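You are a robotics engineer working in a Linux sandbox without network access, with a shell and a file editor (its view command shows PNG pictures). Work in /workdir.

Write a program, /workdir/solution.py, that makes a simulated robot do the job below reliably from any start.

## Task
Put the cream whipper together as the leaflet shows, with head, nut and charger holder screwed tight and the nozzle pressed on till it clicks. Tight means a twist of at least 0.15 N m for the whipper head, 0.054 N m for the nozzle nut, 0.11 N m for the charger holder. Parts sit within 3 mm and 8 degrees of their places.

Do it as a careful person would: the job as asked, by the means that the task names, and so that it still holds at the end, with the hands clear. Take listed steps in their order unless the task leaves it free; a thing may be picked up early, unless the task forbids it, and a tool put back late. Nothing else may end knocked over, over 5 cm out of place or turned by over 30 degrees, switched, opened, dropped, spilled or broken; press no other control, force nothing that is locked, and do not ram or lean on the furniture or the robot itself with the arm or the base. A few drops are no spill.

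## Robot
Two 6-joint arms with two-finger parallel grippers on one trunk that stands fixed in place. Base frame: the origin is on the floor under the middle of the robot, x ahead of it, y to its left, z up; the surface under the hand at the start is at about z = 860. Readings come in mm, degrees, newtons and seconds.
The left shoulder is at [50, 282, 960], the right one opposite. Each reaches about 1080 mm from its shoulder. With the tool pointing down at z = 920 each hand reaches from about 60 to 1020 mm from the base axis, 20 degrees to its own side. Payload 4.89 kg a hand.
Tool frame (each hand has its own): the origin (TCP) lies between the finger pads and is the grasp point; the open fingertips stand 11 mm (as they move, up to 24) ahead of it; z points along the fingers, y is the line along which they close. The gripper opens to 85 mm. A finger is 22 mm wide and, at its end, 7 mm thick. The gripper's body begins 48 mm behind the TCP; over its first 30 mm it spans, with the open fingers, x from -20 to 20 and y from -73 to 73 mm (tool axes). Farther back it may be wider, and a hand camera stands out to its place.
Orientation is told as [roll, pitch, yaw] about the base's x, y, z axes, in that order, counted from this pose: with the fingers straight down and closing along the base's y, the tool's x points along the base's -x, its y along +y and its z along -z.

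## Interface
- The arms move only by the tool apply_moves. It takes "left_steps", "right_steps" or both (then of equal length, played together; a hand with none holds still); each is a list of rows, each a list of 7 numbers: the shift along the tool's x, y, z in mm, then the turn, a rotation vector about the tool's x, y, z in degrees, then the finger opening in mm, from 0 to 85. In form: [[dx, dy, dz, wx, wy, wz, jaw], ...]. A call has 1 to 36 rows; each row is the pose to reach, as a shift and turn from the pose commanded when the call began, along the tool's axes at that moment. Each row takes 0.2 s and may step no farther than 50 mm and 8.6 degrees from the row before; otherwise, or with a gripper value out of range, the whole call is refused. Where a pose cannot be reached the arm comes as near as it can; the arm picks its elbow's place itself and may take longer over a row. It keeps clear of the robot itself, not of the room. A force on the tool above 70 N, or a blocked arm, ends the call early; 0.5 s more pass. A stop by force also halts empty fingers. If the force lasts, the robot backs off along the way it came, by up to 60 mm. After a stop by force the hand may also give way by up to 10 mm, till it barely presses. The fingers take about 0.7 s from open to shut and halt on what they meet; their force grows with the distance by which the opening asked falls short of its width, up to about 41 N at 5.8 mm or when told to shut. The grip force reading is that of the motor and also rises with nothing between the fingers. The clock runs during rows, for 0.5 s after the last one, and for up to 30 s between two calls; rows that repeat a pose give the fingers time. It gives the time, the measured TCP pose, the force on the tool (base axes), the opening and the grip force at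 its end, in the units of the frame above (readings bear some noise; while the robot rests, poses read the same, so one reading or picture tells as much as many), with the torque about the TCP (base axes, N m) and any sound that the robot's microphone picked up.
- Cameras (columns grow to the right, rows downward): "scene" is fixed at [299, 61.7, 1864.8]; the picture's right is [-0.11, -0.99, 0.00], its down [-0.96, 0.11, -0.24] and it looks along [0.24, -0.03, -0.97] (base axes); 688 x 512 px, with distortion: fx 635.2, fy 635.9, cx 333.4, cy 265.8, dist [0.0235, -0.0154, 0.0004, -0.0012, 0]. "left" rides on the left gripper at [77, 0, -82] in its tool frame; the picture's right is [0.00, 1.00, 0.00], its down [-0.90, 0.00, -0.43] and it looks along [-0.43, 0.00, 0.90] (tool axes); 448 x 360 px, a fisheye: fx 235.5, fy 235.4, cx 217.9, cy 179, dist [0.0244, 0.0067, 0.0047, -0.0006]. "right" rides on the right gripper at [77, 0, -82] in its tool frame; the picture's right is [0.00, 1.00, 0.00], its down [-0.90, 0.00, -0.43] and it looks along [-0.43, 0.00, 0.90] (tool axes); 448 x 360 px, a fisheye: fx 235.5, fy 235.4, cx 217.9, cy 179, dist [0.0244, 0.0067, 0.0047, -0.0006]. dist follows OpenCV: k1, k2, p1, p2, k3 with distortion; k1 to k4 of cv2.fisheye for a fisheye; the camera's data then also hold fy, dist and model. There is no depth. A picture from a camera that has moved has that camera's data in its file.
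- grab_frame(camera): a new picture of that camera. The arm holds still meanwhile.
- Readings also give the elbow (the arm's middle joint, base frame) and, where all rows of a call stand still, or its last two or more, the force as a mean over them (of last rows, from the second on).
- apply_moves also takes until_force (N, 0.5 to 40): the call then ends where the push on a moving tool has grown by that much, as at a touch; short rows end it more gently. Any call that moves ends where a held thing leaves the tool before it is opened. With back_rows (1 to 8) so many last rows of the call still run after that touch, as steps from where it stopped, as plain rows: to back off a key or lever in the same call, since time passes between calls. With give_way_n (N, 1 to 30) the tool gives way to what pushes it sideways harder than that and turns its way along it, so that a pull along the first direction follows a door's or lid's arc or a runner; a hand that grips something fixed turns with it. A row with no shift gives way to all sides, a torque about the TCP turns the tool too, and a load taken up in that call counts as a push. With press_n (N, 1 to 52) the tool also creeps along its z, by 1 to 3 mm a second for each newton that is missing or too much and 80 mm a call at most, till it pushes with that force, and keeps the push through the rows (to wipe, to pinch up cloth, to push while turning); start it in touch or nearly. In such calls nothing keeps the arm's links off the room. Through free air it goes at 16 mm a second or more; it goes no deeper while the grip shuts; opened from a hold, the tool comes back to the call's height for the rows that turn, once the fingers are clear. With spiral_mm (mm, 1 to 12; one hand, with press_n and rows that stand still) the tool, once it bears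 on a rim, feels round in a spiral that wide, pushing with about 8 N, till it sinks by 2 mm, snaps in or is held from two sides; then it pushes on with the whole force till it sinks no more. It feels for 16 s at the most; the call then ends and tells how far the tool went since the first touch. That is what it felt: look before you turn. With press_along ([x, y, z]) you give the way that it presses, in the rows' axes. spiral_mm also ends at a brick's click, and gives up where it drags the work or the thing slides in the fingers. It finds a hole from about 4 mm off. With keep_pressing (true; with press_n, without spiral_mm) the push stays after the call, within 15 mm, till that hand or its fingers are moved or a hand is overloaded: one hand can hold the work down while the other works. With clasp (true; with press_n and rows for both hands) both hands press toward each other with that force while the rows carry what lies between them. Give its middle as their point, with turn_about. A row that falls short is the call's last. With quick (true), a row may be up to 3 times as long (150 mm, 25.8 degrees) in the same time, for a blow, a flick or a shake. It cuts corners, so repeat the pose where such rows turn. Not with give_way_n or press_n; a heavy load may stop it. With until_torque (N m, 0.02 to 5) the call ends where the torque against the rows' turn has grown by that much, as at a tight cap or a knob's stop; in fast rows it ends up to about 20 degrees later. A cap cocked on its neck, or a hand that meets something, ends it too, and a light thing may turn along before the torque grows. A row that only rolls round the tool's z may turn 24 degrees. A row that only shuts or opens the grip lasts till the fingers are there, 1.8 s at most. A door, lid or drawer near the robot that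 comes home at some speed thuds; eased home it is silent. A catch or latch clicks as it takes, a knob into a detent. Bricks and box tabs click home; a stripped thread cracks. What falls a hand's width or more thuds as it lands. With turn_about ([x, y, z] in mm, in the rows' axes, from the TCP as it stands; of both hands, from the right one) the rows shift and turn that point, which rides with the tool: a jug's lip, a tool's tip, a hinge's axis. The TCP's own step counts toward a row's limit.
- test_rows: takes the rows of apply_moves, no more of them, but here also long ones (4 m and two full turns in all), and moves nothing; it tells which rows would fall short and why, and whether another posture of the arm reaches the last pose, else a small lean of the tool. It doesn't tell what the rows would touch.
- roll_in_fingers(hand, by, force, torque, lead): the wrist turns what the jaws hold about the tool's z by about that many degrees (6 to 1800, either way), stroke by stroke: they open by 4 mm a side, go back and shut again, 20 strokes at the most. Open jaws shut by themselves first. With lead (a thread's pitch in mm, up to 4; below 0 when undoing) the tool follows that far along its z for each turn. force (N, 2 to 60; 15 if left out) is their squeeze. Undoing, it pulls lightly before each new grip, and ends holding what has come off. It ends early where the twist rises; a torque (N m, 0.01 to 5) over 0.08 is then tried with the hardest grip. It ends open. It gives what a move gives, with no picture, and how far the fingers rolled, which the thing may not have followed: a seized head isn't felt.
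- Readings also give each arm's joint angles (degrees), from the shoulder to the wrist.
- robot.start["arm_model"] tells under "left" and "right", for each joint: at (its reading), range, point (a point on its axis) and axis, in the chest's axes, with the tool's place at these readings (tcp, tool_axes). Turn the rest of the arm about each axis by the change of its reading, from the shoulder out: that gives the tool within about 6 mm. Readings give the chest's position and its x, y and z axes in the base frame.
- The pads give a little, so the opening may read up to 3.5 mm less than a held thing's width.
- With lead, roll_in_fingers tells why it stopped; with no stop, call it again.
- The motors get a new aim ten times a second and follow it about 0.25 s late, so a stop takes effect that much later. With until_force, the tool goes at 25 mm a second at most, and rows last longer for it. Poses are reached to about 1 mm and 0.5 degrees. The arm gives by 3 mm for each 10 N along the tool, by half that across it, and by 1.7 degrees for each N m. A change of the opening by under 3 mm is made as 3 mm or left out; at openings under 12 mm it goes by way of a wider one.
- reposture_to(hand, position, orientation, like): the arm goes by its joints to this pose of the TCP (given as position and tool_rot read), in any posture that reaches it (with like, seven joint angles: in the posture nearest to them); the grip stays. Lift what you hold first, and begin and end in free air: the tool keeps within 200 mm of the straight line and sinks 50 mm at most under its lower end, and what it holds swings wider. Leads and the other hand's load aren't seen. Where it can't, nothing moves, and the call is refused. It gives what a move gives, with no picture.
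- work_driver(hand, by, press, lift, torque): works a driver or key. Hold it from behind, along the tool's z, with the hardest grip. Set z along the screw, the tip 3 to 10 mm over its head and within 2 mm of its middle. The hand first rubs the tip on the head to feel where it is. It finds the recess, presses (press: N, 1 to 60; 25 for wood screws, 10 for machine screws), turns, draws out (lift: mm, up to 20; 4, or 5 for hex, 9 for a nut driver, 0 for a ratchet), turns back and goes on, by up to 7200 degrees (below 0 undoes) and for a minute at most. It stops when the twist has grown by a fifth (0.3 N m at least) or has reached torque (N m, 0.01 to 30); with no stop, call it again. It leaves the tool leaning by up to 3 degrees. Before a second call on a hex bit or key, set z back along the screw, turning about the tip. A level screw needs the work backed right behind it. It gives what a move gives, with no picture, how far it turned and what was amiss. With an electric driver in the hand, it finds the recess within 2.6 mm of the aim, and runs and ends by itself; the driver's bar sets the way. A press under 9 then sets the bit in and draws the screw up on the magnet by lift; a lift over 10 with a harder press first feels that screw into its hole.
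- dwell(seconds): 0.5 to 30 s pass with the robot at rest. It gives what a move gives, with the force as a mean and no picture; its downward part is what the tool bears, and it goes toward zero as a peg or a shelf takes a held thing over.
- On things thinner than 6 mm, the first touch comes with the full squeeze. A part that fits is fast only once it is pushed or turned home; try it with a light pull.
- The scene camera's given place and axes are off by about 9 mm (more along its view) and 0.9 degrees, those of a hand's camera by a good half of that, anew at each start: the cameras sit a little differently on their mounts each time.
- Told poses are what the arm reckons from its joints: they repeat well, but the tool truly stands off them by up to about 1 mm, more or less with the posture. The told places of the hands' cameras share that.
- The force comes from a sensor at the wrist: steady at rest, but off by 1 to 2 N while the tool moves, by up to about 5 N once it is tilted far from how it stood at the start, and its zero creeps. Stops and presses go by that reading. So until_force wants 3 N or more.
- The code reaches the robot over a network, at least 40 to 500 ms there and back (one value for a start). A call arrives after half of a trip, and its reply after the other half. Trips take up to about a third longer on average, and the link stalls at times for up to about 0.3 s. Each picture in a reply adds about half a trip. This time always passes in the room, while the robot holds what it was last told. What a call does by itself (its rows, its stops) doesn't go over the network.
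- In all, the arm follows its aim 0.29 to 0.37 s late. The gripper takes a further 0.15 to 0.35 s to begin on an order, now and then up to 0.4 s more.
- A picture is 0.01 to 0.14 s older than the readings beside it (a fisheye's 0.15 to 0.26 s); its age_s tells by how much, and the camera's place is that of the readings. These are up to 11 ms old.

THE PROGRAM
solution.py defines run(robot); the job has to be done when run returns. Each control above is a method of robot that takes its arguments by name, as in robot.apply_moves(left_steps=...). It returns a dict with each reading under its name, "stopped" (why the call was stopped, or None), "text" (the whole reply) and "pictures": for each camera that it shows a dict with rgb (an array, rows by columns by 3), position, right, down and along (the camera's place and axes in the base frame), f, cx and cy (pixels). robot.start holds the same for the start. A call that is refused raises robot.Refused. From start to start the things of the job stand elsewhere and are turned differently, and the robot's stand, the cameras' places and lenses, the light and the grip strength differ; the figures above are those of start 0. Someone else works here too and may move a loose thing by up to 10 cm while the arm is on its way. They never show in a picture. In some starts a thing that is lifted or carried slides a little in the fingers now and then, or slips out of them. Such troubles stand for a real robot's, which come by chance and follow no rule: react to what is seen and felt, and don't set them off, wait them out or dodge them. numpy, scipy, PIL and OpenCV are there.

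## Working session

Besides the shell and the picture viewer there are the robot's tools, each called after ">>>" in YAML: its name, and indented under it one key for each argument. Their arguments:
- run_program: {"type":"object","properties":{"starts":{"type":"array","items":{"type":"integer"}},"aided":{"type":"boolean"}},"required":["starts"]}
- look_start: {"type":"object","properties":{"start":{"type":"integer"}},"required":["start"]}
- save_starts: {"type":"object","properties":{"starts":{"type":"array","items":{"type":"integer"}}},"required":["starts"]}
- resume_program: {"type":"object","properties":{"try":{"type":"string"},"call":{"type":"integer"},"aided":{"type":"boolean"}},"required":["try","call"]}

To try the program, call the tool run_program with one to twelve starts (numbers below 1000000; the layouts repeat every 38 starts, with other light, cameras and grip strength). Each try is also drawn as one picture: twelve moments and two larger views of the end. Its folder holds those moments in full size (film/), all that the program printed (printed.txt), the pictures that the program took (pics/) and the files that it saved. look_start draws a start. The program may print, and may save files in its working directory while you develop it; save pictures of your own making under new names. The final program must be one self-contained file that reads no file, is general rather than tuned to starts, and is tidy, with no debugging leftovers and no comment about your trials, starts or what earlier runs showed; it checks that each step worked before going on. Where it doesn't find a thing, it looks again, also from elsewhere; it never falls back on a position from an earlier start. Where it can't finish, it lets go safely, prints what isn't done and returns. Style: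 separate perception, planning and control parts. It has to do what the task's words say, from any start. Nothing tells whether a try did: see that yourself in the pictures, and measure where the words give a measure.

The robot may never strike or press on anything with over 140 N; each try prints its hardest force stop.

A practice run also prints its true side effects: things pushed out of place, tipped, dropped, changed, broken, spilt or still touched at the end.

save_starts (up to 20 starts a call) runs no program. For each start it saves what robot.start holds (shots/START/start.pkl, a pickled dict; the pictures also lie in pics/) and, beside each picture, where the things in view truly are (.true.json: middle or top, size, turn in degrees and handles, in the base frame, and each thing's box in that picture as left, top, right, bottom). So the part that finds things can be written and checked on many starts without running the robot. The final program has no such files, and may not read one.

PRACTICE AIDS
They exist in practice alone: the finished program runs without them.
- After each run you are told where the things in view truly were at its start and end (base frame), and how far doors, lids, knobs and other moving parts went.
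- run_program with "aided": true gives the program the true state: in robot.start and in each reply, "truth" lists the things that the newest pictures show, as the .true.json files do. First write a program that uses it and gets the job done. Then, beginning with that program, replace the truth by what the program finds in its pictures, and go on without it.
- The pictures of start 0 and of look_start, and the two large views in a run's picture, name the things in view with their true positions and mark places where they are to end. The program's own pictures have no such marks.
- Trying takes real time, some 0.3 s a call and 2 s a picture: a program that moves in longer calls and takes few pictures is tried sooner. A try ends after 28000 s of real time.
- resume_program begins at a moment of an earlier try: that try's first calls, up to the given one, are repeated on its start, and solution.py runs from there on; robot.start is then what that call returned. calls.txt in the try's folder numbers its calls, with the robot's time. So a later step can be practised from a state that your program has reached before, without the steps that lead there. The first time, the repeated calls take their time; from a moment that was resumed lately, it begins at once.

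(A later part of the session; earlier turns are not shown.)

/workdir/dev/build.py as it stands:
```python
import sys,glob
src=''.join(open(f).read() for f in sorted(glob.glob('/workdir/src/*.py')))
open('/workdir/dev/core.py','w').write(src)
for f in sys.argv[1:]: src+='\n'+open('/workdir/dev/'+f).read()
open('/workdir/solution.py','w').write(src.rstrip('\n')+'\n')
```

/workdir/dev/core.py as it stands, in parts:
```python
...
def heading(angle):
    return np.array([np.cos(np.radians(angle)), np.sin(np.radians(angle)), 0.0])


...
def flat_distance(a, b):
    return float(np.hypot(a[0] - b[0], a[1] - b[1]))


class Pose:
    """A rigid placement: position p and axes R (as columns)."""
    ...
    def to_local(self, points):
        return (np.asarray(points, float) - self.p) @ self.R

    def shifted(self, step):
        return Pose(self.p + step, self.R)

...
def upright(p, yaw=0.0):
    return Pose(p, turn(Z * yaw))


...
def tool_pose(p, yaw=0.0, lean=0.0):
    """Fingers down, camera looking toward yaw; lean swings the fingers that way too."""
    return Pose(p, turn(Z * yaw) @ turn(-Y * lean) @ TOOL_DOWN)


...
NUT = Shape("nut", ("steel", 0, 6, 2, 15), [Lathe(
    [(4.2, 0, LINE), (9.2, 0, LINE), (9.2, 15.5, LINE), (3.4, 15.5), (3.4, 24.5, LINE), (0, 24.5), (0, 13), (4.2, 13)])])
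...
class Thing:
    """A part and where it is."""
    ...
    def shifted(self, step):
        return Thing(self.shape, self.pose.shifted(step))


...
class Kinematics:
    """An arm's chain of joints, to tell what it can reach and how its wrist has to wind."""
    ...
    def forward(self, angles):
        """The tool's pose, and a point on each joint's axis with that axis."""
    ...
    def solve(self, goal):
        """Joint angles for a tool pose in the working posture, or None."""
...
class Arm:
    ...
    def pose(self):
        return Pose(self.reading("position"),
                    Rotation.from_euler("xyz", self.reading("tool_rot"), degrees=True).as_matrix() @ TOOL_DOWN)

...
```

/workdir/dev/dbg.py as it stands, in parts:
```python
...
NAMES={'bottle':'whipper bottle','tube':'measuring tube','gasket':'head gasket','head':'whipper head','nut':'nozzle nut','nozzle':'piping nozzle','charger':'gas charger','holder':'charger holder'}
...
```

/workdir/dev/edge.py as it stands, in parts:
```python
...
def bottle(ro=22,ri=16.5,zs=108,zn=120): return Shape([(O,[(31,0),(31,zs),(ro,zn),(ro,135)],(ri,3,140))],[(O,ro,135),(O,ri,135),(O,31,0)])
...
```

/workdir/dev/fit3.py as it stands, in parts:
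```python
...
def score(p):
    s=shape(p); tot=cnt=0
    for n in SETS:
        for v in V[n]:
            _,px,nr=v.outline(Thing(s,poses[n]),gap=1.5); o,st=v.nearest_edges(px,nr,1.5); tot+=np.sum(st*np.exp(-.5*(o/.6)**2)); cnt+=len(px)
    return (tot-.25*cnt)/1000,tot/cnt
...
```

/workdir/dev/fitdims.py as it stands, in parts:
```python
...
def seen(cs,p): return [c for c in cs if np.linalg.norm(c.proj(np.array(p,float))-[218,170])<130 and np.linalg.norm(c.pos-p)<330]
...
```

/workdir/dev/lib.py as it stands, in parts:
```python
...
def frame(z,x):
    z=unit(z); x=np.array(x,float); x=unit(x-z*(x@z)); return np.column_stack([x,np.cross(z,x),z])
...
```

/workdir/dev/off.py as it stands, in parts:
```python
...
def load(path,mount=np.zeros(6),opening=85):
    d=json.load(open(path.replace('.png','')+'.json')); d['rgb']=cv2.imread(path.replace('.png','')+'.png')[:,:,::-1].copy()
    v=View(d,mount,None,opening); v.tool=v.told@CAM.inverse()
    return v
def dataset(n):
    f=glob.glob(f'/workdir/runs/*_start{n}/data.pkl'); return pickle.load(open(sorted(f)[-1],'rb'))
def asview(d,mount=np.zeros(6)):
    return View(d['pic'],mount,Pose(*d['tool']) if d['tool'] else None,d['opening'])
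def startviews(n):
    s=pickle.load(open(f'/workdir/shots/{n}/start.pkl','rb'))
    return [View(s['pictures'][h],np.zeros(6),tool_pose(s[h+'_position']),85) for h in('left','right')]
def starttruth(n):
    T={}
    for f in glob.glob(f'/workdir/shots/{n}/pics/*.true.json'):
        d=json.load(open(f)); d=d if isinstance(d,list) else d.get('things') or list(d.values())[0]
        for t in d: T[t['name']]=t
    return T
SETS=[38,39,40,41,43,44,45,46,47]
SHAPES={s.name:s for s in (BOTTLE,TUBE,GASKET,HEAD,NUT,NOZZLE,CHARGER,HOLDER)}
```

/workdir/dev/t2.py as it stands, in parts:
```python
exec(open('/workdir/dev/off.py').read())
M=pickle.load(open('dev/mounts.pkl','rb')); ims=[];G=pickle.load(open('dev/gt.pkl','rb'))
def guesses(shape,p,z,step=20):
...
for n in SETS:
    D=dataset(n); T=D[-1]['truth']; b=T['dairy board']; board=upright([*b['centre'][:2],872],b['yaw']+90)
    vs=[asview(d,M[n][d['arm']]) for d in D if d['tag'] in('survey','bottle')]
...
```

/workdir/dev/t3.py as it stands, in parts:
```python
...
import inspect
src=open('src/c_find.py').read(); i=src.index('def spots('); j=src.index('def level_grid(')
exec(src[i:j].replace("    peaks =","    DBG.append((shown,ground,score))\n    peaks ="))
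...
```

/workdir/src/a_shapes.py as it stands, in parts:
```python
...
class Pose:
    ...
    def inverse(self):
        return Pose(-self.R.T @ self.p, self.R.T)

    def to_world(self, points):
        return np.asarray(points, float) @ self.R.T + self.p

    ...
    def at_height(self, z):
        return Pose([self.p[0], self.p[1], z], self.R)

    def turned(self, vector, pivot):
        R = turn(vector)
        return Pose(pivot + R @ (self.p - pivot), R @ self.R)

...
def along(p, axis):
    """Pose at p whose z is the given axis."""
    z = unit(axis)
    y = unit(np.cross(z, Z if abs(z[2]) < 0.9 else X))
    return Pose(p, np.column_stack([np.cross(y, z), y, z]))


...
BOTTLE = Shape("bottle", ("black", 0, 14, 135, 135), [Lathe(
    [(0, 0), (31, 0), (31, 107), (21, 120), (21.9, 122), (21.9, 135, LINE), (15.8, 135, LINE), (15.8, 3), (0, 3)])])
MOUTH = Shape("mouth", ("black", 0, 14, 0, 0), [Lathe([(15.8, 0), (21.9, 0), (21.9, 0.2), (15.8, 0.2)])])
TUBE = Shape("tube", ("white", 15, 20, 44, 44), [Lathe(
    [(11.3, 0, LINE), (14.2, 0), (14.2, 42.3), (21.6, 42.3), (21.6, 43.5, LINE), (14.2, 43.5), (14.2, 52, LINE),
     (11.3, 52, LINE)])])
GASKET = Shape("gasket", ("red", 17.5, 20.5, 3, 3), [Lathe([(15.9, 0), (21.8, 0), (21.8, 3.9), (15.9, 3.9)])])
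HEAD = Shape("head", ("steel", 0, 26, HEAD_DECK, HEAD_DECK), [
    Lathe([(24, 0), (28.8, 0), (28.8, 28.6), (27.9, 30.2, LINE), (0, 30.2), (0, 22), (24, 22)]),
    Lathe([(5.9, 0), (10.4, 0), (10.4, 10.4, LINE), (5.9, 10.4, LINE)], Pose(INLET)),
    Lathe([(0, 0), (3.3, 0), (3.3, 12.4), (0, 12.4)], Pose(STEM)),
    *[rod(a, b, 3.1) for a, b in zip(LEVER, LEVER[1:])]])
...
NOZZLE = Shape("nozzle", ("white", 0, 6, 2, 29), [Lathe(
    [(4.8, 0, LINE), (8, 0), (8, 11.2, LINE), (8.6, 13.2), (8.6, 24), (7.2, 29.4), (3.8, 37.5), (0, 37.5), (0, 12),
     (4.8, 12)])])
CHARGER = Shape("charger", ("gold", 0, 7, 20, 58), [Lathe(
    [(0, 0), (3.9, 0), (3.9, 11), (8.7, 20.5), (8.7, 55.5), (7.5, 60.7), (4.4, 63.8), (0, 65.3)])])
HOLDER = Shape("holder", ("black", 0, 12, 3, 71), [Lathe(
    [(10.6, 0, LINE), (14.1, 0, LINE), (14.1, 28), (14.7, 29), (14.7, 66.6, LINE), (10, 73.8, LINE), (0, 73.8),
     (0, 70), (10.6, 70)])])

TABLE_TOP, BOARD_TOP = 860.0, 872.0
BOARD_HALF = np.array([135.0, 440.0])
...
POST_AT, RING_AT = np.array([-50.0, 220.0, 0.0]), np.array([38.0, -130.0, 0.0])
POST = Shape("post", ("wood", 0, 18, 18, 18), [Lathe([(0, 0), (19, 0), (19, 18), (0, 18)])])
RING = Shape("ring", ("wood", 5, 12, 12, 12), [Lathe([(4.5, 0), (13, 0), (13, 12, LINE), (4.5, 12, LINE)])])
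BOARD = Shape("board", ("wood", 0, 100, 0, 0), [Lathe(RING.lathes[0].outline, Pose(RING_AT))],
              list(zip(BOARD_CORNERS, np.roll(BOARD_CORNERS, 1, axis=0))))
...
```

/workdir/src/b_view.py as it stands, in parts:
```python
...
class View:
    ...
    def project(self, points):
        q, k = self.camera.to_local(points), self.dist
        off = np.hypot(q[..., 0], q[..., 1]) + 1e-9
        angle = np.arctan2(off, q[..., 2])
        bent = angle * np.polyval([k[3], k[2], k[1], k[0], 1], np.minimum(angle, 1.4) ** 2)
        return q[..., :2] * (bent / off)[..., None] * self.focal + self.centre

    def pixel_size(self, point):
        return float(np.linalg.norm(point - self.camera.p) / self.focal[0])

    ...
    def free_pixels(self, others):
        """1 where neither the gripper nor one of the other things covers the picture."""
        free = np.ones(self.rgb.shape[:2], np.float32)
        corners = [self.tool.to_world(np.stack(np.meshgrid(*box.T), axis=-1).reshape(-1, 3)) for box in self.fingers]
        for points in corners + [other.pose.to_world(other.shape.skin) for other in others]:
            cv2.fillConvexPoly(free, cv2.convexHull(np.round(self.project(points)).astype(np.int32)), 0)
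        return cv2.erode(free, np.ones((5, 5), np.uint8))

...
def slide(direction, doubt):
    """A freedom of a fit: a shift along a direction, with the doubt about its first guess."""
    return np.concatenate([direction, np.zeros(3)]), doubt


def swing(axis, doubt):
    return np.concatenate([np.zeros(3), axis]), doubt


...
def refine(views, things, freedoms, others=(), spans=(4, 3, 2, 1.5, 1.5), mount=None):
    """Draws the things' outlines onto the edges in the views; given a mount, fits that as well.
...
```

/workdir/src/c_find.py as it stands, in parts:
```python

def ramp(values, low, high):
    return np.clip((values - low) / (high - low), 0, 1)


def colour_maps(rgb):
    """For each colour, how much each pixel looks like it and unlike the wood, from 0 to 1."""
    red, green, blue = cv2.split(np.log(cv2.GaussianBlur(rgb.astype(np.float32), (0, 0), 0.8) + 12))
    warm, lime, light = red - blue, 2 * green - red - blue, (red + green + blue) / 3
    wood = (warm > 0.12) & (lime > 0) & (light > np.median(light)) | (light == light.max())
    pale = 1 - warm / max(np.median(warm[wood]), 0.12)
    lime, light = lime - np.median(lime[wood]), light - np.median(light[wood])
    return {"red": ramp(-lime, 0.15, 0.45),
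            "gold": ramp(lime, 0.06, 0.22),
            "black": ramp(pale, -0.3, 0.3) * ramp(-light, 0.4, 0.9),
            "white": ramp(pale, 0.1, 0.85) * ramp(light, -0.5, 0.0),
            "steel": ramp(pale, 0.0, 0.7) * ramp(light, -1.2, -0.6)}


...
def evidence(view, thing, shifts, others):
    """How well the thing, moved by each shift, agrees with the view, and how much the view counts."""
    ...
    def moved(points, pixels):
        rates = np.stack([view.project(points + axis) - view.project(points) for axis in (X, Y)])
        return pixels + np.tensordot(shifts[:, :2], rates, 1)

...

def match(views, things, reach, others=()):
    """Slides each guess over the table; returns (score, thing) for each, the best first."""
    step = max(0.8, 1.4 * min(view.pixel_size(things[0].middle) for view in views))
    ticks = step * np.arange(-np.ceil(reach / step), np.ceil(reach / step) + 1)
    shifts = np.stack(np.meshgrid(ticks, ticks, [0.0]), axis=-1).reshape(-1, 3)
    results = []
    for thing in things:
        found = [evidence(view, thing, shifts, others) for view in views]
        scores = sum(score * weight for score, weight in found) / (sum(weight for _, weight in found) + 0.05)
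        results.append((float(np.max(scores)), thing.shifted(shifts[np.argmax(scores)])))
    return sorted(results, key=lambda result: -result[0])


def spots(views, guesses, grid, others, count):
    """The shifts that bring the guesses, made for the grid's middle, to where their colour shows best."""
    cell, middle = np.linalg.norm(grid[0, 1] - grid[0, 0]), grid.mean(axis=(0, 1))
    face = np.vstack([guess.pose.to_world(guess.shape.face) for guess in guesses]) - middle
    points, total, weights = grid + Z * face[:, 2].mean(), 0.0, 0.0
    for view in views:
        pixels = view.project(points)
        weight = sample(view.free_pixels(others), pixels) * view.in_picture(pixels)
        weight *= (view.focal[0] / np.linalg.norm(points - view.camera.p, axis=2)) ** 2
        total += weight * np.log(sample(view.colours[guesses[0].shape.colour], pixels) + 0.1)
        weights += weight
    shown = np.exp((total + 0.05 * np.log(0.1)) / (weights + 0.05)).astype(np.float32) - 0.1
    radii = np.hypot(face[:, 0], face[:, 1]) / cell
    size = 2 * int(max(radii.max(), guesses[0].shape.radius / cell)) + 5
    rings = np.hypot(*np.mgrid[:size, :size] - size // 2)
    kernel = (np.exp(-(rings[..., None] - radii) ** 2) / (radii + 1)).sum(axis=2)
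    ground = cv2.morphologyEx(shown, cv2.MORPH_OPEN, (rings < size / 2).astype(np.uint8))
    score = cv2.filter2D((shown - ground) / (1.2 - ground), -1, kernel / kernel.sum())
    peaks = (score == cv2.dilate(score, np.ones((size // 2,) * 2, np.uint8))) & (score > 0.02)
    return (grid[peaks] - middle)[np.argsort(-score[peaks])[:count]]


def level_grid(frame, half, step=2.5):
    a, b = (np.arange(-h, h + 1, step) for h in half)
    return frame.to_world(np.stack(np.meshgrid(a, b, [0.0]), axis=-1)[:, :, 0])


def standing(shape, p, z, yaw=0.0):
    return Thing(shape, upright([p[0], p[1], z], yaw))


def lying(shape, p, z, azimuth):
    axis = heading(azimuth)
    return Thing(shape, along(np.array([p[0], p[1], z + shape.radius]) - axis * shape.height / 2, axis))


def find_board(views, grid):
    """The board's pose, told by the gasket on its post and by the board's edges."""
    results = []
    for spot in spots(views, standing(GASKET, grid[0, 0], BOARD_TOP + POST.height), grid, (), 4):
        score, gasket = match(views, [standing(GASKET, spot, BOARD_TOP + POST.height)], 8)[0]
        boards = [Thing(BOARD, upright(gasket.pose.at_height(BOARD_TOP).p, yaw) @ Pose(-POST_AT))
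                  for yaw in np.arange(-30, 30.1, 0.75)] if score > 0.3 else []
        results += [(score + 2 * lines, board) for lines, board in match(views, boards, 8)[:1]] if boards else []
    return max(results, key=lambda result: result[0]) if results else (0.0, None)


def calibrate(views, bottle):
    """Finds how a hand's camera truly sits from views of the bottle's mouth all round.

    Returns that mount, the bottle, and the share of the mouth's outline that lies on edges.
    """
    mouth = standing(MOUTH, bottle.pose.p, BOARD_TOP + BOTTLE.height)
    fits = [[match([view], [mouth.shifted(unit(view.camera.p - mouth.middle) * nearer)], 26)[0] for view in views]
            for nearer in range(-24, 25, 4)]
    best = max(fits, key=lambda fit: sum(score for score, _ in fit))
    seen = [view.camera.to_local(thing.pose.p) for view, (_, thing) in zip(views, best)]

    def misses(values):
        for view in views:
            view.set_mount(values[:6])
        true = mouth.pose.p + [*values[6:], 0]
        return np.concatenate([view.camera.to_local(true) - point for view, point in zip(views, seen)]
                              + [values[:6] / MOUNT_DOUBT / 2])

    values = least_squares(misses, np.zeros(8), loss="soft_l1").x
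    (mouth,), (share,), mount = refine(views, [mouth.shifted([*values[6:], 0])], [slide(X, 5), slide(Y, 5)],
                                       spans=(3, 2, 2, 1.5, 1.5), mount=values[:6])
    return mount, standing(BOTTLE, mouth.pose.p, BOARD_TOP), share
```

View /workdir/dev/a.jpg

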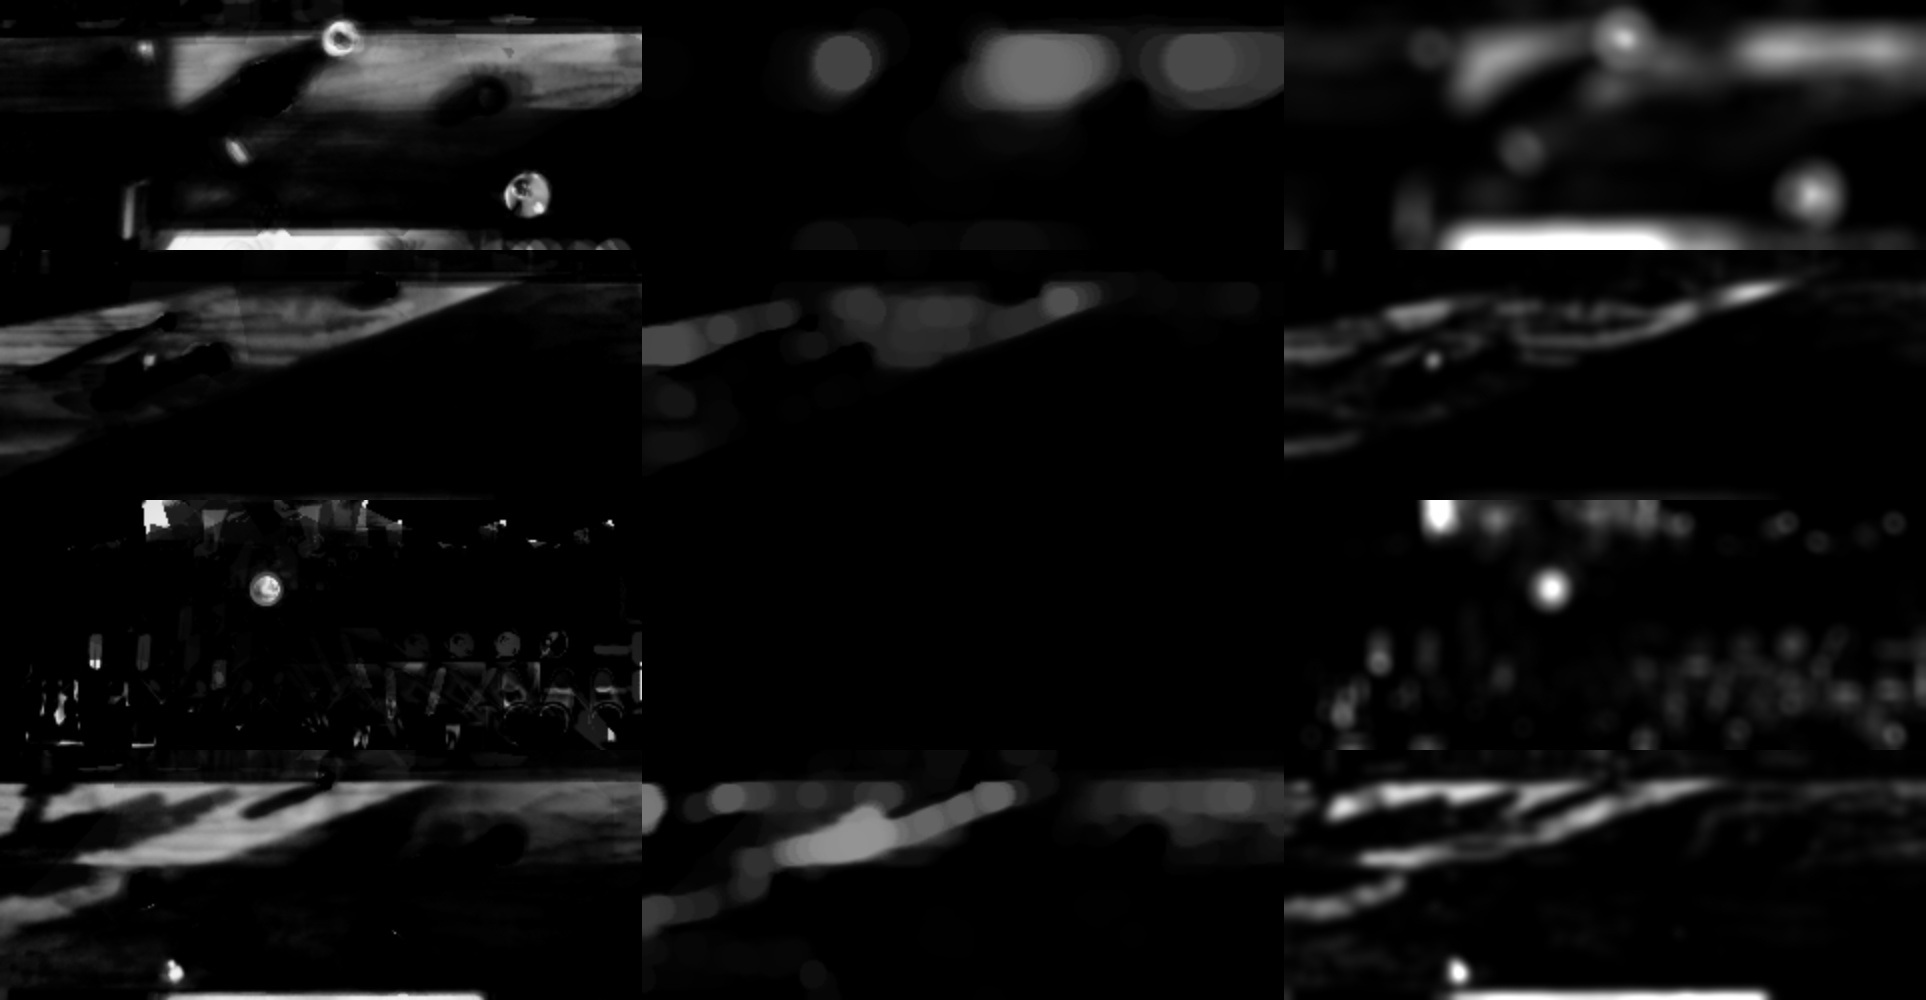

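```bash
cd /workdir && python3 - <<'E'
s=open('src/c_find.py').read()
s=s.replace('''    ground = cv2.morphologyEx(shown, cv2.MORPH_OPEN, (rings < size / 2).astype(np.uint8))
''','''    strokes = [(np.abs(np.tensordot(heading(angle)[:2], offsets, 1)) < 0.6) & (rings < 0.7 * size)
               for angle in range(0, 180, 15)]
    ground = np.max([cv2.morphologyEx(shown, cv2.MORPH_OPEN, stroke.astype(np.uint8)) for stroke in strokes], axis=0)
''')
s=s.replace('''    rings = np.hypot(*np.mgrid[:size, :size] - size // 2)
''','''    offsets = np.mgrid[-size:size + 1, -size:size + 1]
    rings = np.hypot(*offsets)
''')
s=s.replace('''"steel": ramp(pale, 0.0, 0.7) * ramp(light, -1.2, -0.6)}''','''"steel": ramp(pale, 0.0, 0.7) * ramp(light, -1.2, -0.6) * ramp(-lime, -0.02, 0.07)}''')
s=s.replace('''ramp(pale, 0.1, 0.85) * ramp(light, -0.5, 0.0),''','''ramp(pale, 0.1, 0.85) * ramp(light, -0.5, 0.0) * ramp(-lime, -0.02, 0.07),''')
open('src/c_find.py','w').write(s)
E
python3 dev/build.py; python3 dev/t2.py | grep -v -A0 '^$' | awk 'NR<=9 || NR>=19'
```

```text
bottle
38 0.65* 0.28  0.23  0.23   0.5 | 39 0.61* 0.22  0.18  0.18   0.2 | 40 0.66* 0.23  0.26  0.20   0.7 | 41 0.64* 0.26  0.20  0.24   0.9 | 43 0.64* 0.26  0.22  0.20   0.7
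44 0.29  0.60* 0.12  0.14   0.4 | 45 0.65* 0.05  0.23  0.23   0.6 | 46 0.65* 0.22  0.26  0.23   0.2 | 47 0.64* 0.26  0.22  0.20   0.7
head
38 0.57* 0.23  0.21  0.11   1.7 | 39 0.52* 0.19  0.08  0.07   1.1 | 40 0.50* 0.24  0.10  0.13   1.0 | 41 0.53* 0.26  0.19  0.08   0.8 | 43 0.49* 0.26  0.11  0.09   0.7
44 0.41* 0.21  0.11  0.10   0.8 | 45 0.57* 0.26  0.11  0.11   1.6 | 46 0.54* 0.23  0.12  0.23   0.7 | 47 0.63* 0.24  0.12  0.20   1.3
tube
38 0.67* 0.04  0.19  0.11   0.5 | 39 0.60* 0.04  0.16  0.05   0.5 | 40 0.63* 0.11  0.12  0.06   0.5 | 41 0.69* -0.01  0.18  0.07  0.6 | 43 0.71* 0.03  0.15  0.12   0.4
44 0.61* 0.19  0.05  0.04   0.9 | 45 0.70* 0.21  0.14  0.08   0.8 | 46 0.70* 0.04  0.20  0.15   0.5 | 47 0.71* 0.02  0.02  0.02   0.6
nozzle
38 0.53* 0.32  0.11  0.15   1.0 | 39 0.47* 0.16  0.20  0.13   0.6 | 40 0.51* 0.30               2.6 | 41 0.65* 0.25  0.15  0.16   2.0 | 43 0.56* 0.27  0.21  0.08   2.1
44 0.65* 0.31  0.28  0.04   0.6 | 45 0.58* 0.33               0.8 | 46 0.59* 0.25  0.18  0.23   0.2 | 47 0.59* 0.29  0.08  0.11   0.6
nut
38 0.47* 0.16  0.23  0.15   1.5 | 39 0.28* 0.21  0.10  0.04   2.5 | 40 0.41* 0.28  0.19  0.41   0.9 | 41 0.47* 0.29  0.16  0.16   1.9 | 43 0.46* 0.19  0.24  0.06   0.6
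44 0.46* 0.05  0.05  0.25   1.3 | 45 0.41* 0.20  0.15         1.4 | 46 0.43* 0.25  0.44  0.17   77.4 | 47 0.38* 0.19  0.18  0.17   1.2
```

```bash
cd /workdir && cat > dev/t3.py <<'E'
exec(open('/workdir/dev/off.py').read())
src=open('src/c_find.py').read(); i=src.index('def spots('); j=src.index('def level_grid(')
exec(src[i:j].replace("    return (grid","    print(np.sort(score[peaks])[::-1][:5])\n    return (grid"))
M=pickle.load(open('dev/mounts.pkl','rb')); G=pickle.load(open('dev/gt.pkl','rb')); DBG=[]
for n,name in((40,'nut'),(46,'nut'),(39,'nut')):
    D=dataset(n); T=D[-1]['truth']; b=T['dairy board']; board=upright([*b['centre'][:2],872],b['yaw']+90)
    vs=[asview(d,M[n][d['arm']]) for d in D if d['tag'] in('survey','bottle')]
    grid=level_grid(board@Pose([-15,0,0]),(155,400)); order=['bottle','head','tube','gasket','holder','charger','nozzle','nut']
    found=[Thing(SHAPES[k],Pose(*G[n][k])) for k in order[:order.index(name)]]
    gs=[lying(NUT,grid.mean((0,1)),872,a) for a in range(0,360,30)]
    for s in spots(vs,gs,grid,found,4):
        sc,t=match(vs,[g.shifted(s) for g in gs],8,found)[0]
        print(n,round(sc,2),board.to_local(t.middle),[(round(float(np.ravel(a)[0]),2),round(b,2)) for a,b in [evidence(v,t,np.zeros((1,3)),found) for v in vs] if b],min((flat_distance(o.middle,t.middle),o.shape.name) for o in found))
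E
python3 dev/t3.py
```

```text
[0.51 0.05 0.04 0.03 0.03]
40 0.41 [ 90.03 -70.92   9.2 ] [(0.28, 0.31), (0.37, 0.45), (0.41, 0.58), (0.46, 0.72), (0.35, 0.33), (0.4, 0.46), (0.46, 0.52), (0.49, 0.52)] (69.33094575257714, 'tube')
40 0.23 [-136.35 -270.82    9.2 ] [] (7.000931423138313, 'nozzle')
40 0.28 [-139.04 -258.76    9.2 ] [(0.21, 0.06), (0.25, 0.04), (0.28, 0.03)] (10.001083426819678, 'nozzle')
40 0.13 [-168.54   -1.51    9.2 ] [(0.03, 0.44), (0.02, 0.81), (0.01, 0.54), (0.31, 0.7), (0.02, 0.27), (0.02, 0.46), (0.01, 0.07), (0.39, 0.89), (0.02, 0.62), (0.15, 0.57)] (88.61502511358172, 'holder')
[0.46 0.08 0.06 0.06 0.06]
46 0.43 [-129.35 -268.75    9.2 ] [(0.47, 0.41), (0.39, 0.66), (0.54, 0.65), (0.47, 0.46), (0.41, 0.43)] (75.05009353196083, 'nozzle')
46 0.25 [149.26 121.17   9.2 ] [(0.27, 0.31), (0.29, 0.4), (0.2, 0.41), (0.21, 0.42), (0.15, 0.17), (0.09, 0.24), (0.29, 0.34), (0.24, 0.47), (0.34, 0.49)] (92.50581295407412, 'tube')
46 0.17 [-146.35   42.2     9.2 ] [(-0.12, 0.13), (-0.03, 0.2), (0.25, 0.08)] (31.968288898926847, 'head')
46 0.18 [148.42  49.1    9.2 ] [(0.18, 0.26), (0.03, 0.42), (0.03, 0.46), (0.22, 0.46), (0.16, 0.2), (0.18, 0.29), (0.28, 0.39), (0.2, 0.41), (0.18, 0.63), (0.25, 0.63)] (65.418992842913, 'tube')
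[0.22 0.04 0.04 0.03 0.03]
39 0.28 [ -30.77 -218.18    9.2 ] [(0.28, 0.36), (0.1, 0.35), (0.33, 0.64), (0.31, 0.74), (0.29, 0.57), (0.31, 0.4)] (54.97005274393772, 'charger')
39 0.19 [ -84.18 -230.26    9.2 ] [(0.07, 0.04), (0.1, 0.67), (0.15, 0.76), (-0.04, 0.07)] (35.81870616297174, 'charger')
39 0.1 [-90.94 106.84   9.2 ] [(0.17, 0.45), (0.18, 0.68), (0.09, 0.74), (0.09, 0.29), (0.04, 0.43), (0.07, 0.59), (0.01, 0.33), (0.1, 0.54), (0.11, 0.79), (0.03, 0.7), (0.07, 0.51)] (51.70207487925403, 'nozzle')
39 0.04 [-104.41    1.28    9.2 ] [(0.01, 0.49), (0.01, 0.71), (-0.0, 0.73), (0.05, 0.46), (0.03, 0.66), (0.15, 0.49), (0.04, 0.71), (-0.01, 0.55)] (75.2785177701203, 'nozzle')
```

```bash
cd /workdir && cat > dev/t3.py <<'E'
exec(open('/workdir/dev/off.py').read())
s=pickle.load(open('shots/0/start.pkl','rb'))
chest=Pose(s['chest position'],np.transpose(s['chest axes']))
for h in('left','right'):
    k=Kinematics(s['arm_model'][h],chest); print(k.limits.T)
    a=k.solve(tool_pose([500,0,900],0)); t,p,ax=k.forward(a); print(a); print(np.hstack([p,ax]))
t0=time.time()
for i in range(100): k.solve(tool_pose([500,0,900],i))
print((time.time()-t0)*10,'ms')
for z in(900,1100,1200):
    print(z,[max([x for x in range(300,1000,10) if k.solve(tool_pose([x,y,z],0)) is not None],default=0) for y in range(-400,501,100)],[min([x for x in range(100,1000,10) if k.solve(tool_pose([x,y,z],0)) is not None],default=0) for y in range(-400,501,100)])
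for n in range(20):
    T=starttruth(n); c={k:np.array(T[v]['centre']) for k,v in NAMES.items() if v in T}
    print(n,c['bottle'][:2],' '.join(f"{k[:3]}{flat_distance(v,c['bottle']):.0f}" for k,v in c.items() if k!='bottle' and flat_distance(v,c['bottle'])<140),'|',' '.join(f"{a[:3]}-{b[:3]}{flat_distance(c[a],c[b]):.0f}" for a,b in itertools.combinations(c,2) if flat_distance(c[a],c[b])<70))
E
python3 dev/t3.py; ls runs/026_start38 runs/026_start38/pics | head -30; sed -n 1,6p runs/026_start38/calls.txt
```

```text
[[-170.  -95.    2.  -66. -170. -175.]
 [ 170.  112.  164.  273.  170.  175.]]
[ 30.94  22.52  99.97 122.48  90.    30.94]
[[  59.94  419.99  960.      0.      0.     -1.  ]
 [ -11.03  301.69  960.      0.51    0.86    0.  ]
 [ 195.91  330.35 1352.55    0.51    0.86   -0.  ]
 [ 479.52  160.29 1142.01   -0.51   -0.86    0.  ]
 [ 414.22   51.44 1142.01    0.86   -0.51   -0.  ]
 [ 500.01   -0.03 1042.     -0.      0.      1.  ]]
[[-170.  -95.    2.  -66. -170. -175.]
 [ 170.  112.  164.  273.  170.  175.]]
[ 30.94  22.51  99.98 122.5   90.    30.94]
[[  59.86 -420.01  960.      0.      0.      1.  ]
 [ -11.11 -301.61  960.     -0.51    0.86    0.  ]
 [ 195.86 -330.36 1352.56   -0.51    0.86    0.  ]
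 [ 479.42 -160.34 1142.06    0.51   -0.86   -0.  ]
 [ 414.22  -51.4  1142.06   -0.86   -0.51   -0.  ]
 [ 499.94   -0.01 1042.      0.      0.     -1.  ]]
0.7415199279785156 ms
900 [950, 950, 930, 890, 850, 790, 700, 590, 420, 0] [320, 290, 190, 100, 100, 100, 100, 100, 100, 0]
1100 [880, 870, 850, 810, 760, 690, 600, 460, 0, 0] [200, 120, 100, 100, 100, 100, 100, 100, 100, 0]
1200 [820, 810, 780, 750, 690, 610, 500, 300, 0, 0] [200, 120, 100, 100, 100, 100, 100, 100, 0, 0]
0 [648. -42.]  | nut-noz43
1 [510. -42.] hea122 | nut-cha54
2 [502. 137.] tub140 | tub-nut68
3 [535.  13.] tub126 | 
4 [581. 209.]  | tub-cha56 nut-noz49
5 [447. -64.] hol118 | tub-nut49
6 [528.  40.] tub107 noz90 cha136 | noz-cha68
7 [525.  98.]  | cha-hol63
8 [524.  65.] hea129 hol111 | 
9 [565. 118.] tub81 hea120 cha95 | nut-hol61
10 [641. -40.] tub131 hea120 | 
11 [429.  54.] tub103 | nut-cha49
12 [448.  20.] gas129 hea116 cha89 | 
13 [548.  16.] noz101 hol121 | 
14 [ 581. -101.] tub131 noz134 | 
15 [ 399. -164.] nut97 hol132 | 
16 [ 586. -121.] tub89 hol132 | 
17 [401. 169.] tub119 cha74 | 
18 [385.  31.] tub120 hol125 | 
19 [412.  90.] cha111 | nut-noz41
runs/026_start38:
calls.txt
data.pkl
film
film.png
pics
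printed.txt
solution.py

runs/026_start38/pics:
000_left.json
000_left.png
000_right.json
000_right.png
000_scene.json
000_scene.png
004_scene.json
004_scene.png
006_left.json
006_left.png
009_left.json
009_left.png
011_left.json
011_left.png
013_left.json
013_left.png
016_left.json
016_left.png
018_left.json
018_left.png
1 2.4 s apply_moves
2 5.1 s apply_moves
3 5.4 s grab_frame
4 8.8 s apply_moves
5 9.0 s grab_frame
6 10.9 s apply_moves
```

```bash
cd /workdir
python3 - <<'E'
s=open('src/c_find.py').read()
# shifts in any plane, weight prior
s=s.replace('''        rates = np.stack([view.project(points + axis) - view.project(points) for axis in (X, Y)])
        return pixels + np.tensordot(shifts[:, :2], rates, 1)''','''        rates = np.stack([view.project(points + axis) - view.project(points) for axis in (X, Y, Z)])
        return pixels + np.tensordot(shifts, rates, 1)''')
i=s.index('def match('); j=s.index('def spots(')
s=s[:i]+'''def match(views, things, reach, others=(), plane=(X, Y)):
    """Slides each guess over a plane; returns (score, thing) for each, the best first."""
    step = max(0.7, 1.4 * min(view.pixel_size(things[0].middle) for view in views))
    ticks = step * np.arange(-np.ceil(reach / step), np.ceil(reach / step) + 1)
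    shifts = np.array(list(itertools.product(ticks, repeat=len(plane)))) @ np.array(plane)
    results = []
    for thing in things:
        found = [evidence(view, thing, shifts, others) for view in views]
        scores = sum(score * weight for score, weight in found) / (sum(weight for _, weight in found) + 0.1)
        results.append((float(np.max(scores)), thing.shifted(shifts[np.argmax(scores)])))
    return sorted(results, key=lambda result: -result[0])


'''+s[j:]
s=s.replace('''"""The shifts that bring the guesses, made for the grid's middle, to where their colour shows best."""
    cell, middle = np.linalg.norm(grid[0, 1] - grid[0, 0]), grid.mean(axis=(0, 1))
    face = np.vstack([guess.pose.to_world(guess.shape.face) for guess in guesses]) - middle
''','''"""(score, place) where on a level grid the colour of a part, guessed at the origin, shows best."""
    cell = np.linalg.norm(grid[0, 1] - grid[0, 0])
    face = np.vstack([guess.pose.to_world(guess.shape.face) for guess in guesses])
''')
s=s.replace('''    return (grid[peaks] - middle)[np.argsort(-score[peaks])[:count]]''','''    return sorted(zip(score[peaks], grid[peaks]), key=lambda spot: -spot[0])[:count]''')
i=s.index('def level_grid(')
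j=s.index('def calibrate(')
s=s[:i]+'''def level_grid(frame, half, step=2.5):
    a, b = (np.arange(-h, h + 1, step) for h in half)
    return frame.to_world(np.stack(np.meshgrid(a, b, [0.0]), axis=-1)[:, :, 0])


def find_board(views):
    """The board's pose, told by the gasket on its post and by the board's edges, or None."""
    grid = level_grid(Pose([520, 0, BOARD_TOP + POST.height]), (320, 560))
    results = [(0.9, None)]
    for view in views:
        for _, spot in spots([view], [Thing(GASKET, Pose())], grid, (), 3):
            score, gasket = match([view], [Thing(GASKET, Pose(spot))], 8)[0]
            if score > SEEN:
                boards = [Thing(BOARD, upright(gasket.pose.at_height(BOARD_TOP).p, yaw) @ Pose(-POST_AT))
                          for yaw in np.arange(-30, 30.1, 0.75)]
                lines, board = match(views, boards, 8)[0]
                results.append((score + 2 * lines, board.pose))
    return max(results, key=lambda result: result[0])[1]


def attitudes(shape):
    """Lists of guesses at the origin, one list for each way in which the part can rest."""
    upright_ones = [Thing(shape, upright([0, 0, 0], yaw)) for yaw in range(0, 360, 20 if shape is HEAD else 360)]
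    if shape.name not in ROLLING:
        return [upright_ones]
    return [[lying(shape, np.zeros(3), azimuth) for azimuth in range(0, 360, 15)], upright_ones]


def polish(views, thing, others):
    """The best fit of a thing that is known to within a few mm."""
    freedoms = [slide(X, 4), slide(Y, 4), slide(Z, 0.3)]
    if thing.shape is HEAD or not thing.standing:
        freedoms.append(swing(Z, 8))
    (thing,), _, _ = refine(views, [thing], freedoms, others, spans=(3, 2, 1.5, 1.5))
    return match(views, [thing], 0, others)[0][0], thing


def relocate(views, thing, others, reach):
    """(score, thing) near the place where it was last seen."""
    turns = [0]
    if thing.shape is HEAD or not thing.standing:
        turns = range(0, 360, 10) if reach > 6 else [-8, 0, 8]
    guesses = [Thing(thing.shape, thing.pose.turned(Z * angle, thing.middle)) for angle in turns]
    return max((polish(views, guess, others) for _, guess in match(views, guesses, reach, others)[:4]),
               key=lambda result: result[0])


def search(views, shape, scene, others, lift=0.0):
    """(score, thing) of the best place for a part anywhere on and round the board."""
    grid, results = level_grid(scene.board @ Pose([-20, 0, lift]), (155, 420)), [(0.0, 0.0, None)]
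    for guesses in attitudes(shape):
        for shown, spot in spots(views, guesses, grid, others, 3):
            for floor in scene.floors(spot):
                placed = [guess.shifted([*spot[:2], floor + lift]) for guess in guesses]
                score, thing = match(views, placed, 8, others)[0]
                results.append((score + 0.5 * shown, shown, thing))
    total, shown, thing = max(results, key=lambda result: result[0])
    return total, thing


'''+s[j:]
s=s.replace('''    mouth = standing(MOUTH, bottle.pose.p, BOARD_TOP + BOTTLE.height)''','''    mouth = Thing(MOUTH, bottle.pose.shifted(Z * BOTTLE.height))''')
s=s.replace('''standing(BOTTLE, mouth.pose.p, BOARD_TOP), share''','''Thing(BOTTLE, mouth.pose.at_height(BOARD_TOP)), share''')
s=s.replace('def ramp(','SEEN = 0.3\n\n\ndef ramp(',1)
open('src/c_find.py','w').write(s)

s=open('src/a_shapes.py').read()
s=s.replace('''TABLE_TOP, BOARD_TOP''','''PARTS = {shape.name: shape for shape in (BOTTLE, HEAD, TUBE, GASKET, HOLDER, CHARGER, NOZZLE, NUT)}
ROLLING = ("nut", "nozzle", "charger", "holder")

TABLE_TOP, BOARD_TOP''',1)
s=s.rstrip('\n')+'''

    def seen_from(self, frame):
        return Thing(self.shape, frame.inverse() @ self.pose)

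    def carried_by(self, frame):
        return Thing(self.shape, frame @ self.pose)

    @property
    def skin(self):
        return self.pose.to_world(self.shape.skin)


def lying(shape, p, azimuth):
    """A part on its side on the floor point p, with its top toward the azimuth."""
    axis = heading(azimuth)
    return Thing(shape, along(p + Z * shape.radius - axis * shape.height / 2, axis))


def backdrop():
    """Points, in the board's frame, on the leaflet and on a fence before the other things on the table."""
    run, rise = np.arange(-500, 501, 12.0), np.arange(0, 265, 12.0)
    leaflet = [(138 + 0.7 * z, y, z) for y in run if abs(y) < 225 for z in rise]
    behind = [(150 + max(0, k - 84), y, min(k, 84)) for y in run if abs(y) > 210 for k in rise]
    beside = [(x, side * (480 + max(0, k - 84)), min(k, 84)) for x in run if abs(x) < 170 for k in rise[:14]
              for side in (1, -1)]
    return np.array(leaflet + behind + beside)


class Scene:
    """What is known of the table: the board, where each part is, and which parts are fitted."""

    def __init__(self, board):
        self.board, self.parts, self.fitted = board, {}, ["bottle"]
        self.backdrop = backdrop()

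    @property
    def fixtures(self):
        return [Thing(POST, self.board @ Pose(POST_AT)), Thing(RING, self.board @ Pose(RING_AT))]

    @property
    def landmark(self):
        """The part by which the whipper is best located at this stage."""
        return next(self.parts[name] for name in ("head", "tube", "bottle") if name in self.fitted)

    @property
    def top(self):
        return max([BOARD_TOP + BOTTLE.height] + [thing.skin[:, 2].max() for thing in self.parts.values()])

    def others(self, *names):
        return [thing for thing in [*self.parts.values(), *self.fixtures] if thing.shape.name not in names]

    def obstacles(self, *names):
        return np.vstack([self.board.to_world(self.backdrop)] + [thing.skin for thing in self.others(*names)])

    def floors(self, p):
        """The heights at which a thing near this point may rest."""
        outside = (np.abs(self.board.to_local(p)[:2]) - BOARD_HALF).max()
        post = flat_distance(p, self.board.to_world(POST_AT)) < POST.radius
        return [BOARD_TOP] * int(outside < 12) + [TABLE_TOP] * int(outside > -4) + [BOARD_TOP + POST.height] * int(post)

    def move_whipper(self, landmark):
        """Takes all fitted parts along to where the landmark is now seen."""
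        old = self.landmark.pose
        motion = upright([*landmark.pose.p[:2], old.p[2]], landmark.pose.yaw) @ old.inverse()
        for name in self.fitted:
            self.parts[name] = self.parts[name].carried_by(motion)
'''
open('src/a_shapes.py','w').write(s)
s=open('src/b_view.py').read()
s=s.replace("other.pose.to_world(other.shape.skin)","other.skin")
open('src/b_view.py','w').write(s)
E
python3 dev/build.py; cat > dev/t2.py <<'E'
exec(open('/workdir/dev/off.py').read())
M=pickle.load(open('dev/mounts.pkl','rb')); G=pickle.load(open('dev/gt.pkl','rb'))
for n in SETS:
    D=dataset(n); T=D[-1]['truth']; b=T['dairy board']; t0=time.time()
    sc=Scene(find_board(startviews(n-38))); txt=f"{n} {sc.board.p[:2]-b['centre'][:2]}"
    for arm in('left','right'):
        s,t=search([asview(d) for d in D if d['tag']=='survey' and d['arm']==arm],BOTTLE,sc,[]); txt+=f" {s:.2f}/{flat_distance(t.middle,G[n]['bottle'][0]):.0f}"
    vs=[asview(d,M[n][d['arm']]) for d in D if d['tag'] in('survey','bottle')]
    for name,shape in PARTS.items():
        g=Thing(shape,Pose(*G[n][name]))
        s,t=search(vs,shape,sc,list(sc.parts.values())); sc.parts[name]=t
        txt+=f" {name[:3]} {s:.2f}/{np.linalg.norm(t.middle-g.middle):.1f}"+('' if t.pose.axis@g.pose.axis>.9 else f'!{t.pose.axis@g.pose.axis:.1f}')
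    print(txt,round(time.time()-t0)); txt='    '
    for name in list(PARTS)[1:]:
        g=Thing(PARTS[name],Pose(*G[n][name])); cv=[asview(d,M[n][d['arm']]) for d in D if d['tag']==name]
        s,t=relocate(cv,sc.parts[name],sc.others(name),8); s2,_=relocate(cv,sc.parts[name].shifted([40,-40,0]),sc.others(name),8)
        txt+=f" {name[:3]} {s:.2f}({s2:.2f})/{np.linalg.norm(t.middle-g.middle):.1f}"+('' if t.pose.axis@g.pose.axis>.99 else f'!{t.pose.axis@g.pose.axis:.2f}')
    print(txt,round(time.time()-t0))
E
python3 dev/t2.py
```

```text
38 [2.99 2.34] 0.82/8 0.94/2 bot 1.02/0.3 hea 0.90/0.9 tub 0.95/1.1 gas 0.56/4.4 hol 0.99/1.1 cha 0.98/1.1 noz 0.93/1.2 nut 0.73/0.8 11
     hea 0.65(-0.03)/0.3 tub 0.68(0.01)/0.1 gas 0.89(0.03)/0.1 hol 0.73(0.15)/0.7 cha 0.67(0.00)/0.6 noz 0.64(0.06)/0.4 nut 0.55(0.04)/0.4 16
39 [0.82 1.64] 0.88/5 0.77/8 bot 0.91/0.2 hea 0.70/1.6 tub 0.84/0.2 gas 0.78/2.4 hol 0.50/7.1!-1.0 cha 0.99/0.9 noz 0.60/0.7 nut 0.46/0.3 11
     hea 0.50(0.06)/0.6 tub 0.61(0.01)/0.1 gas 0.87(0.00)/0.1 hol 0.60(0.10)/0.8 cha 0.73(0.08)/0.2 noz 0.66(0.06)/0.6 nut 0.44(0.11)/0.2 15
40 [-6.45 -2.95] 0.98/1 0.92/12 bot 1.05/0.4 hea 0.82/0.0 tub 0.87/0.4 gas 0.76/3.7 hol 0.64/2.0 cha 0.95/0.6 noz 0.82/2.1 nut 0.70/1.9 13
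     hea 0.65(-0.00)/0.4 tub 0.48(0.00)/0.4 gas 0.88(0.01)/0.2 hol 0.65(0.04)/0.7 cha 0.71(0.01)/0.2 noz 0.68(0.00)/0.2 nut 0.46(0.10)/0.5 17
41 [-2.02 -1.43] 0.86/3 0.99/6 bot 1.04/0.8 hea 0.86/1.2 tub 1.01/0.8 gas 0.70/4.3 hol 0.33/20.7 cha 1.00/0.2 noz 0.94/1.2 nut 0.69/2.5 13
     hea 0.65(-0.03)/0.2 tub 0.64(0.00)/0.4 gas 0.89(0.00)/0.1 hol 0.36(0.15)/12.6 cha 0.73(0.02)/0.2 noz 0.74(0.07)/0.4 nut 0.57(0.04)/0.3 17
43 [5.01 1.52] 0.69/8 0.97/4 bot 1.03/0.7 hea 0.95/1.3 tub 1.04/0.4 gas 0.76/3.6 hol 0.82/0.9 cha 1.07/1.0 noz 0.80/1.1 nut 0.73/4.7!0.0 14
     hea 0.66(-0.02)/0.9 tub 0.67(0.03)/0.3 gas 0.88(0.07)/0.2 hol 0.65(0.13)/0.2 cha 0.75(0.02)/0.1 noz 0.64(0.12)/0.2 nut 0.37(0.01)/7.0!0.00 18
44 [ 4.74 -5.12] 0.70/17 0.81/5 bot 0.87/0.3 hea 0.66/0.5 tub 0.87/0.3 gas 0.80/0.3 hol 0.84/1.0 cha 1.06/1.0 noz 0.92/1.5 nut 0.78/1.2 14
     hea 0.59(-0.00)/0.2 tub 0.59(0.00)/0.3 gas 0.89(0.04)/0.1 hol 0.67(0.12)/1.0 cha 0.69(0.05)/0.7 noz 0.65(0.07)/0.7 nut 0.50(0.01)/0.2 19
45 [-3.42 -5.83] 0.90/5 0.96/4 bot 1.03/0.6 hea 0.91/1.5 tub 1.02/0.9 gas 0.83/2.5 hol 0.89/1.7 cha 0.95/1.7 noz 0.80/1.5 nut 0.70/1.0 10
     hea 0.68(0.06)/0.3 tub 0.69(0.01)/0.3 gas 0.88(0.01)/0.1 hol 0.61(0.06)/0.9 cha 0.71(-0.00)/0.2 noz 0.63(0.06)/0.4 nut 0.54(0.01)/0.5 14
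46 [-3.78 -7.6 ] 0.83/1 0.96/2 bot 1.01/0.5 hea 0.91/0.7 tub 0.98/0.6 gas 0.42/23.6 hol 0.77/1.6 cha 1.05/1.0 noz 0.93/0.8 nut 0.72/5.5!0.0 11
     hea 0.66(-0.01)/0.4 tub 0.67(-0.00)/0.5 gas 0.28(0.02)/21.5 hol 0.69(0.15)/1.1 cha 0.73(0.03)/0.1 noz 0.69(0.03)/0.3 nut 0.35(0.02)/5.0!0.00 14
47 [-1.76  8.  ] 1.02/1 0.99/7 bot 1.03/0.9 hea 0.98/0.9 tub 1.04/0.9 gas 0.77/2.9 hol 0.85/1.7 cha 0.96/0.5 noz 0.94/1.9 nut 0.67/1.7 11
     hea 0.65(0.01)/0.5 tub 0.68(0.01)/0.2 gas 0.89(0.00)/0.1 hol 0.64(0.14)/0.6 cha 0.75(0.02)/0.3 noz 0.72(0.00)/0.4 nut 0.51(0.16)/0.2 15
```

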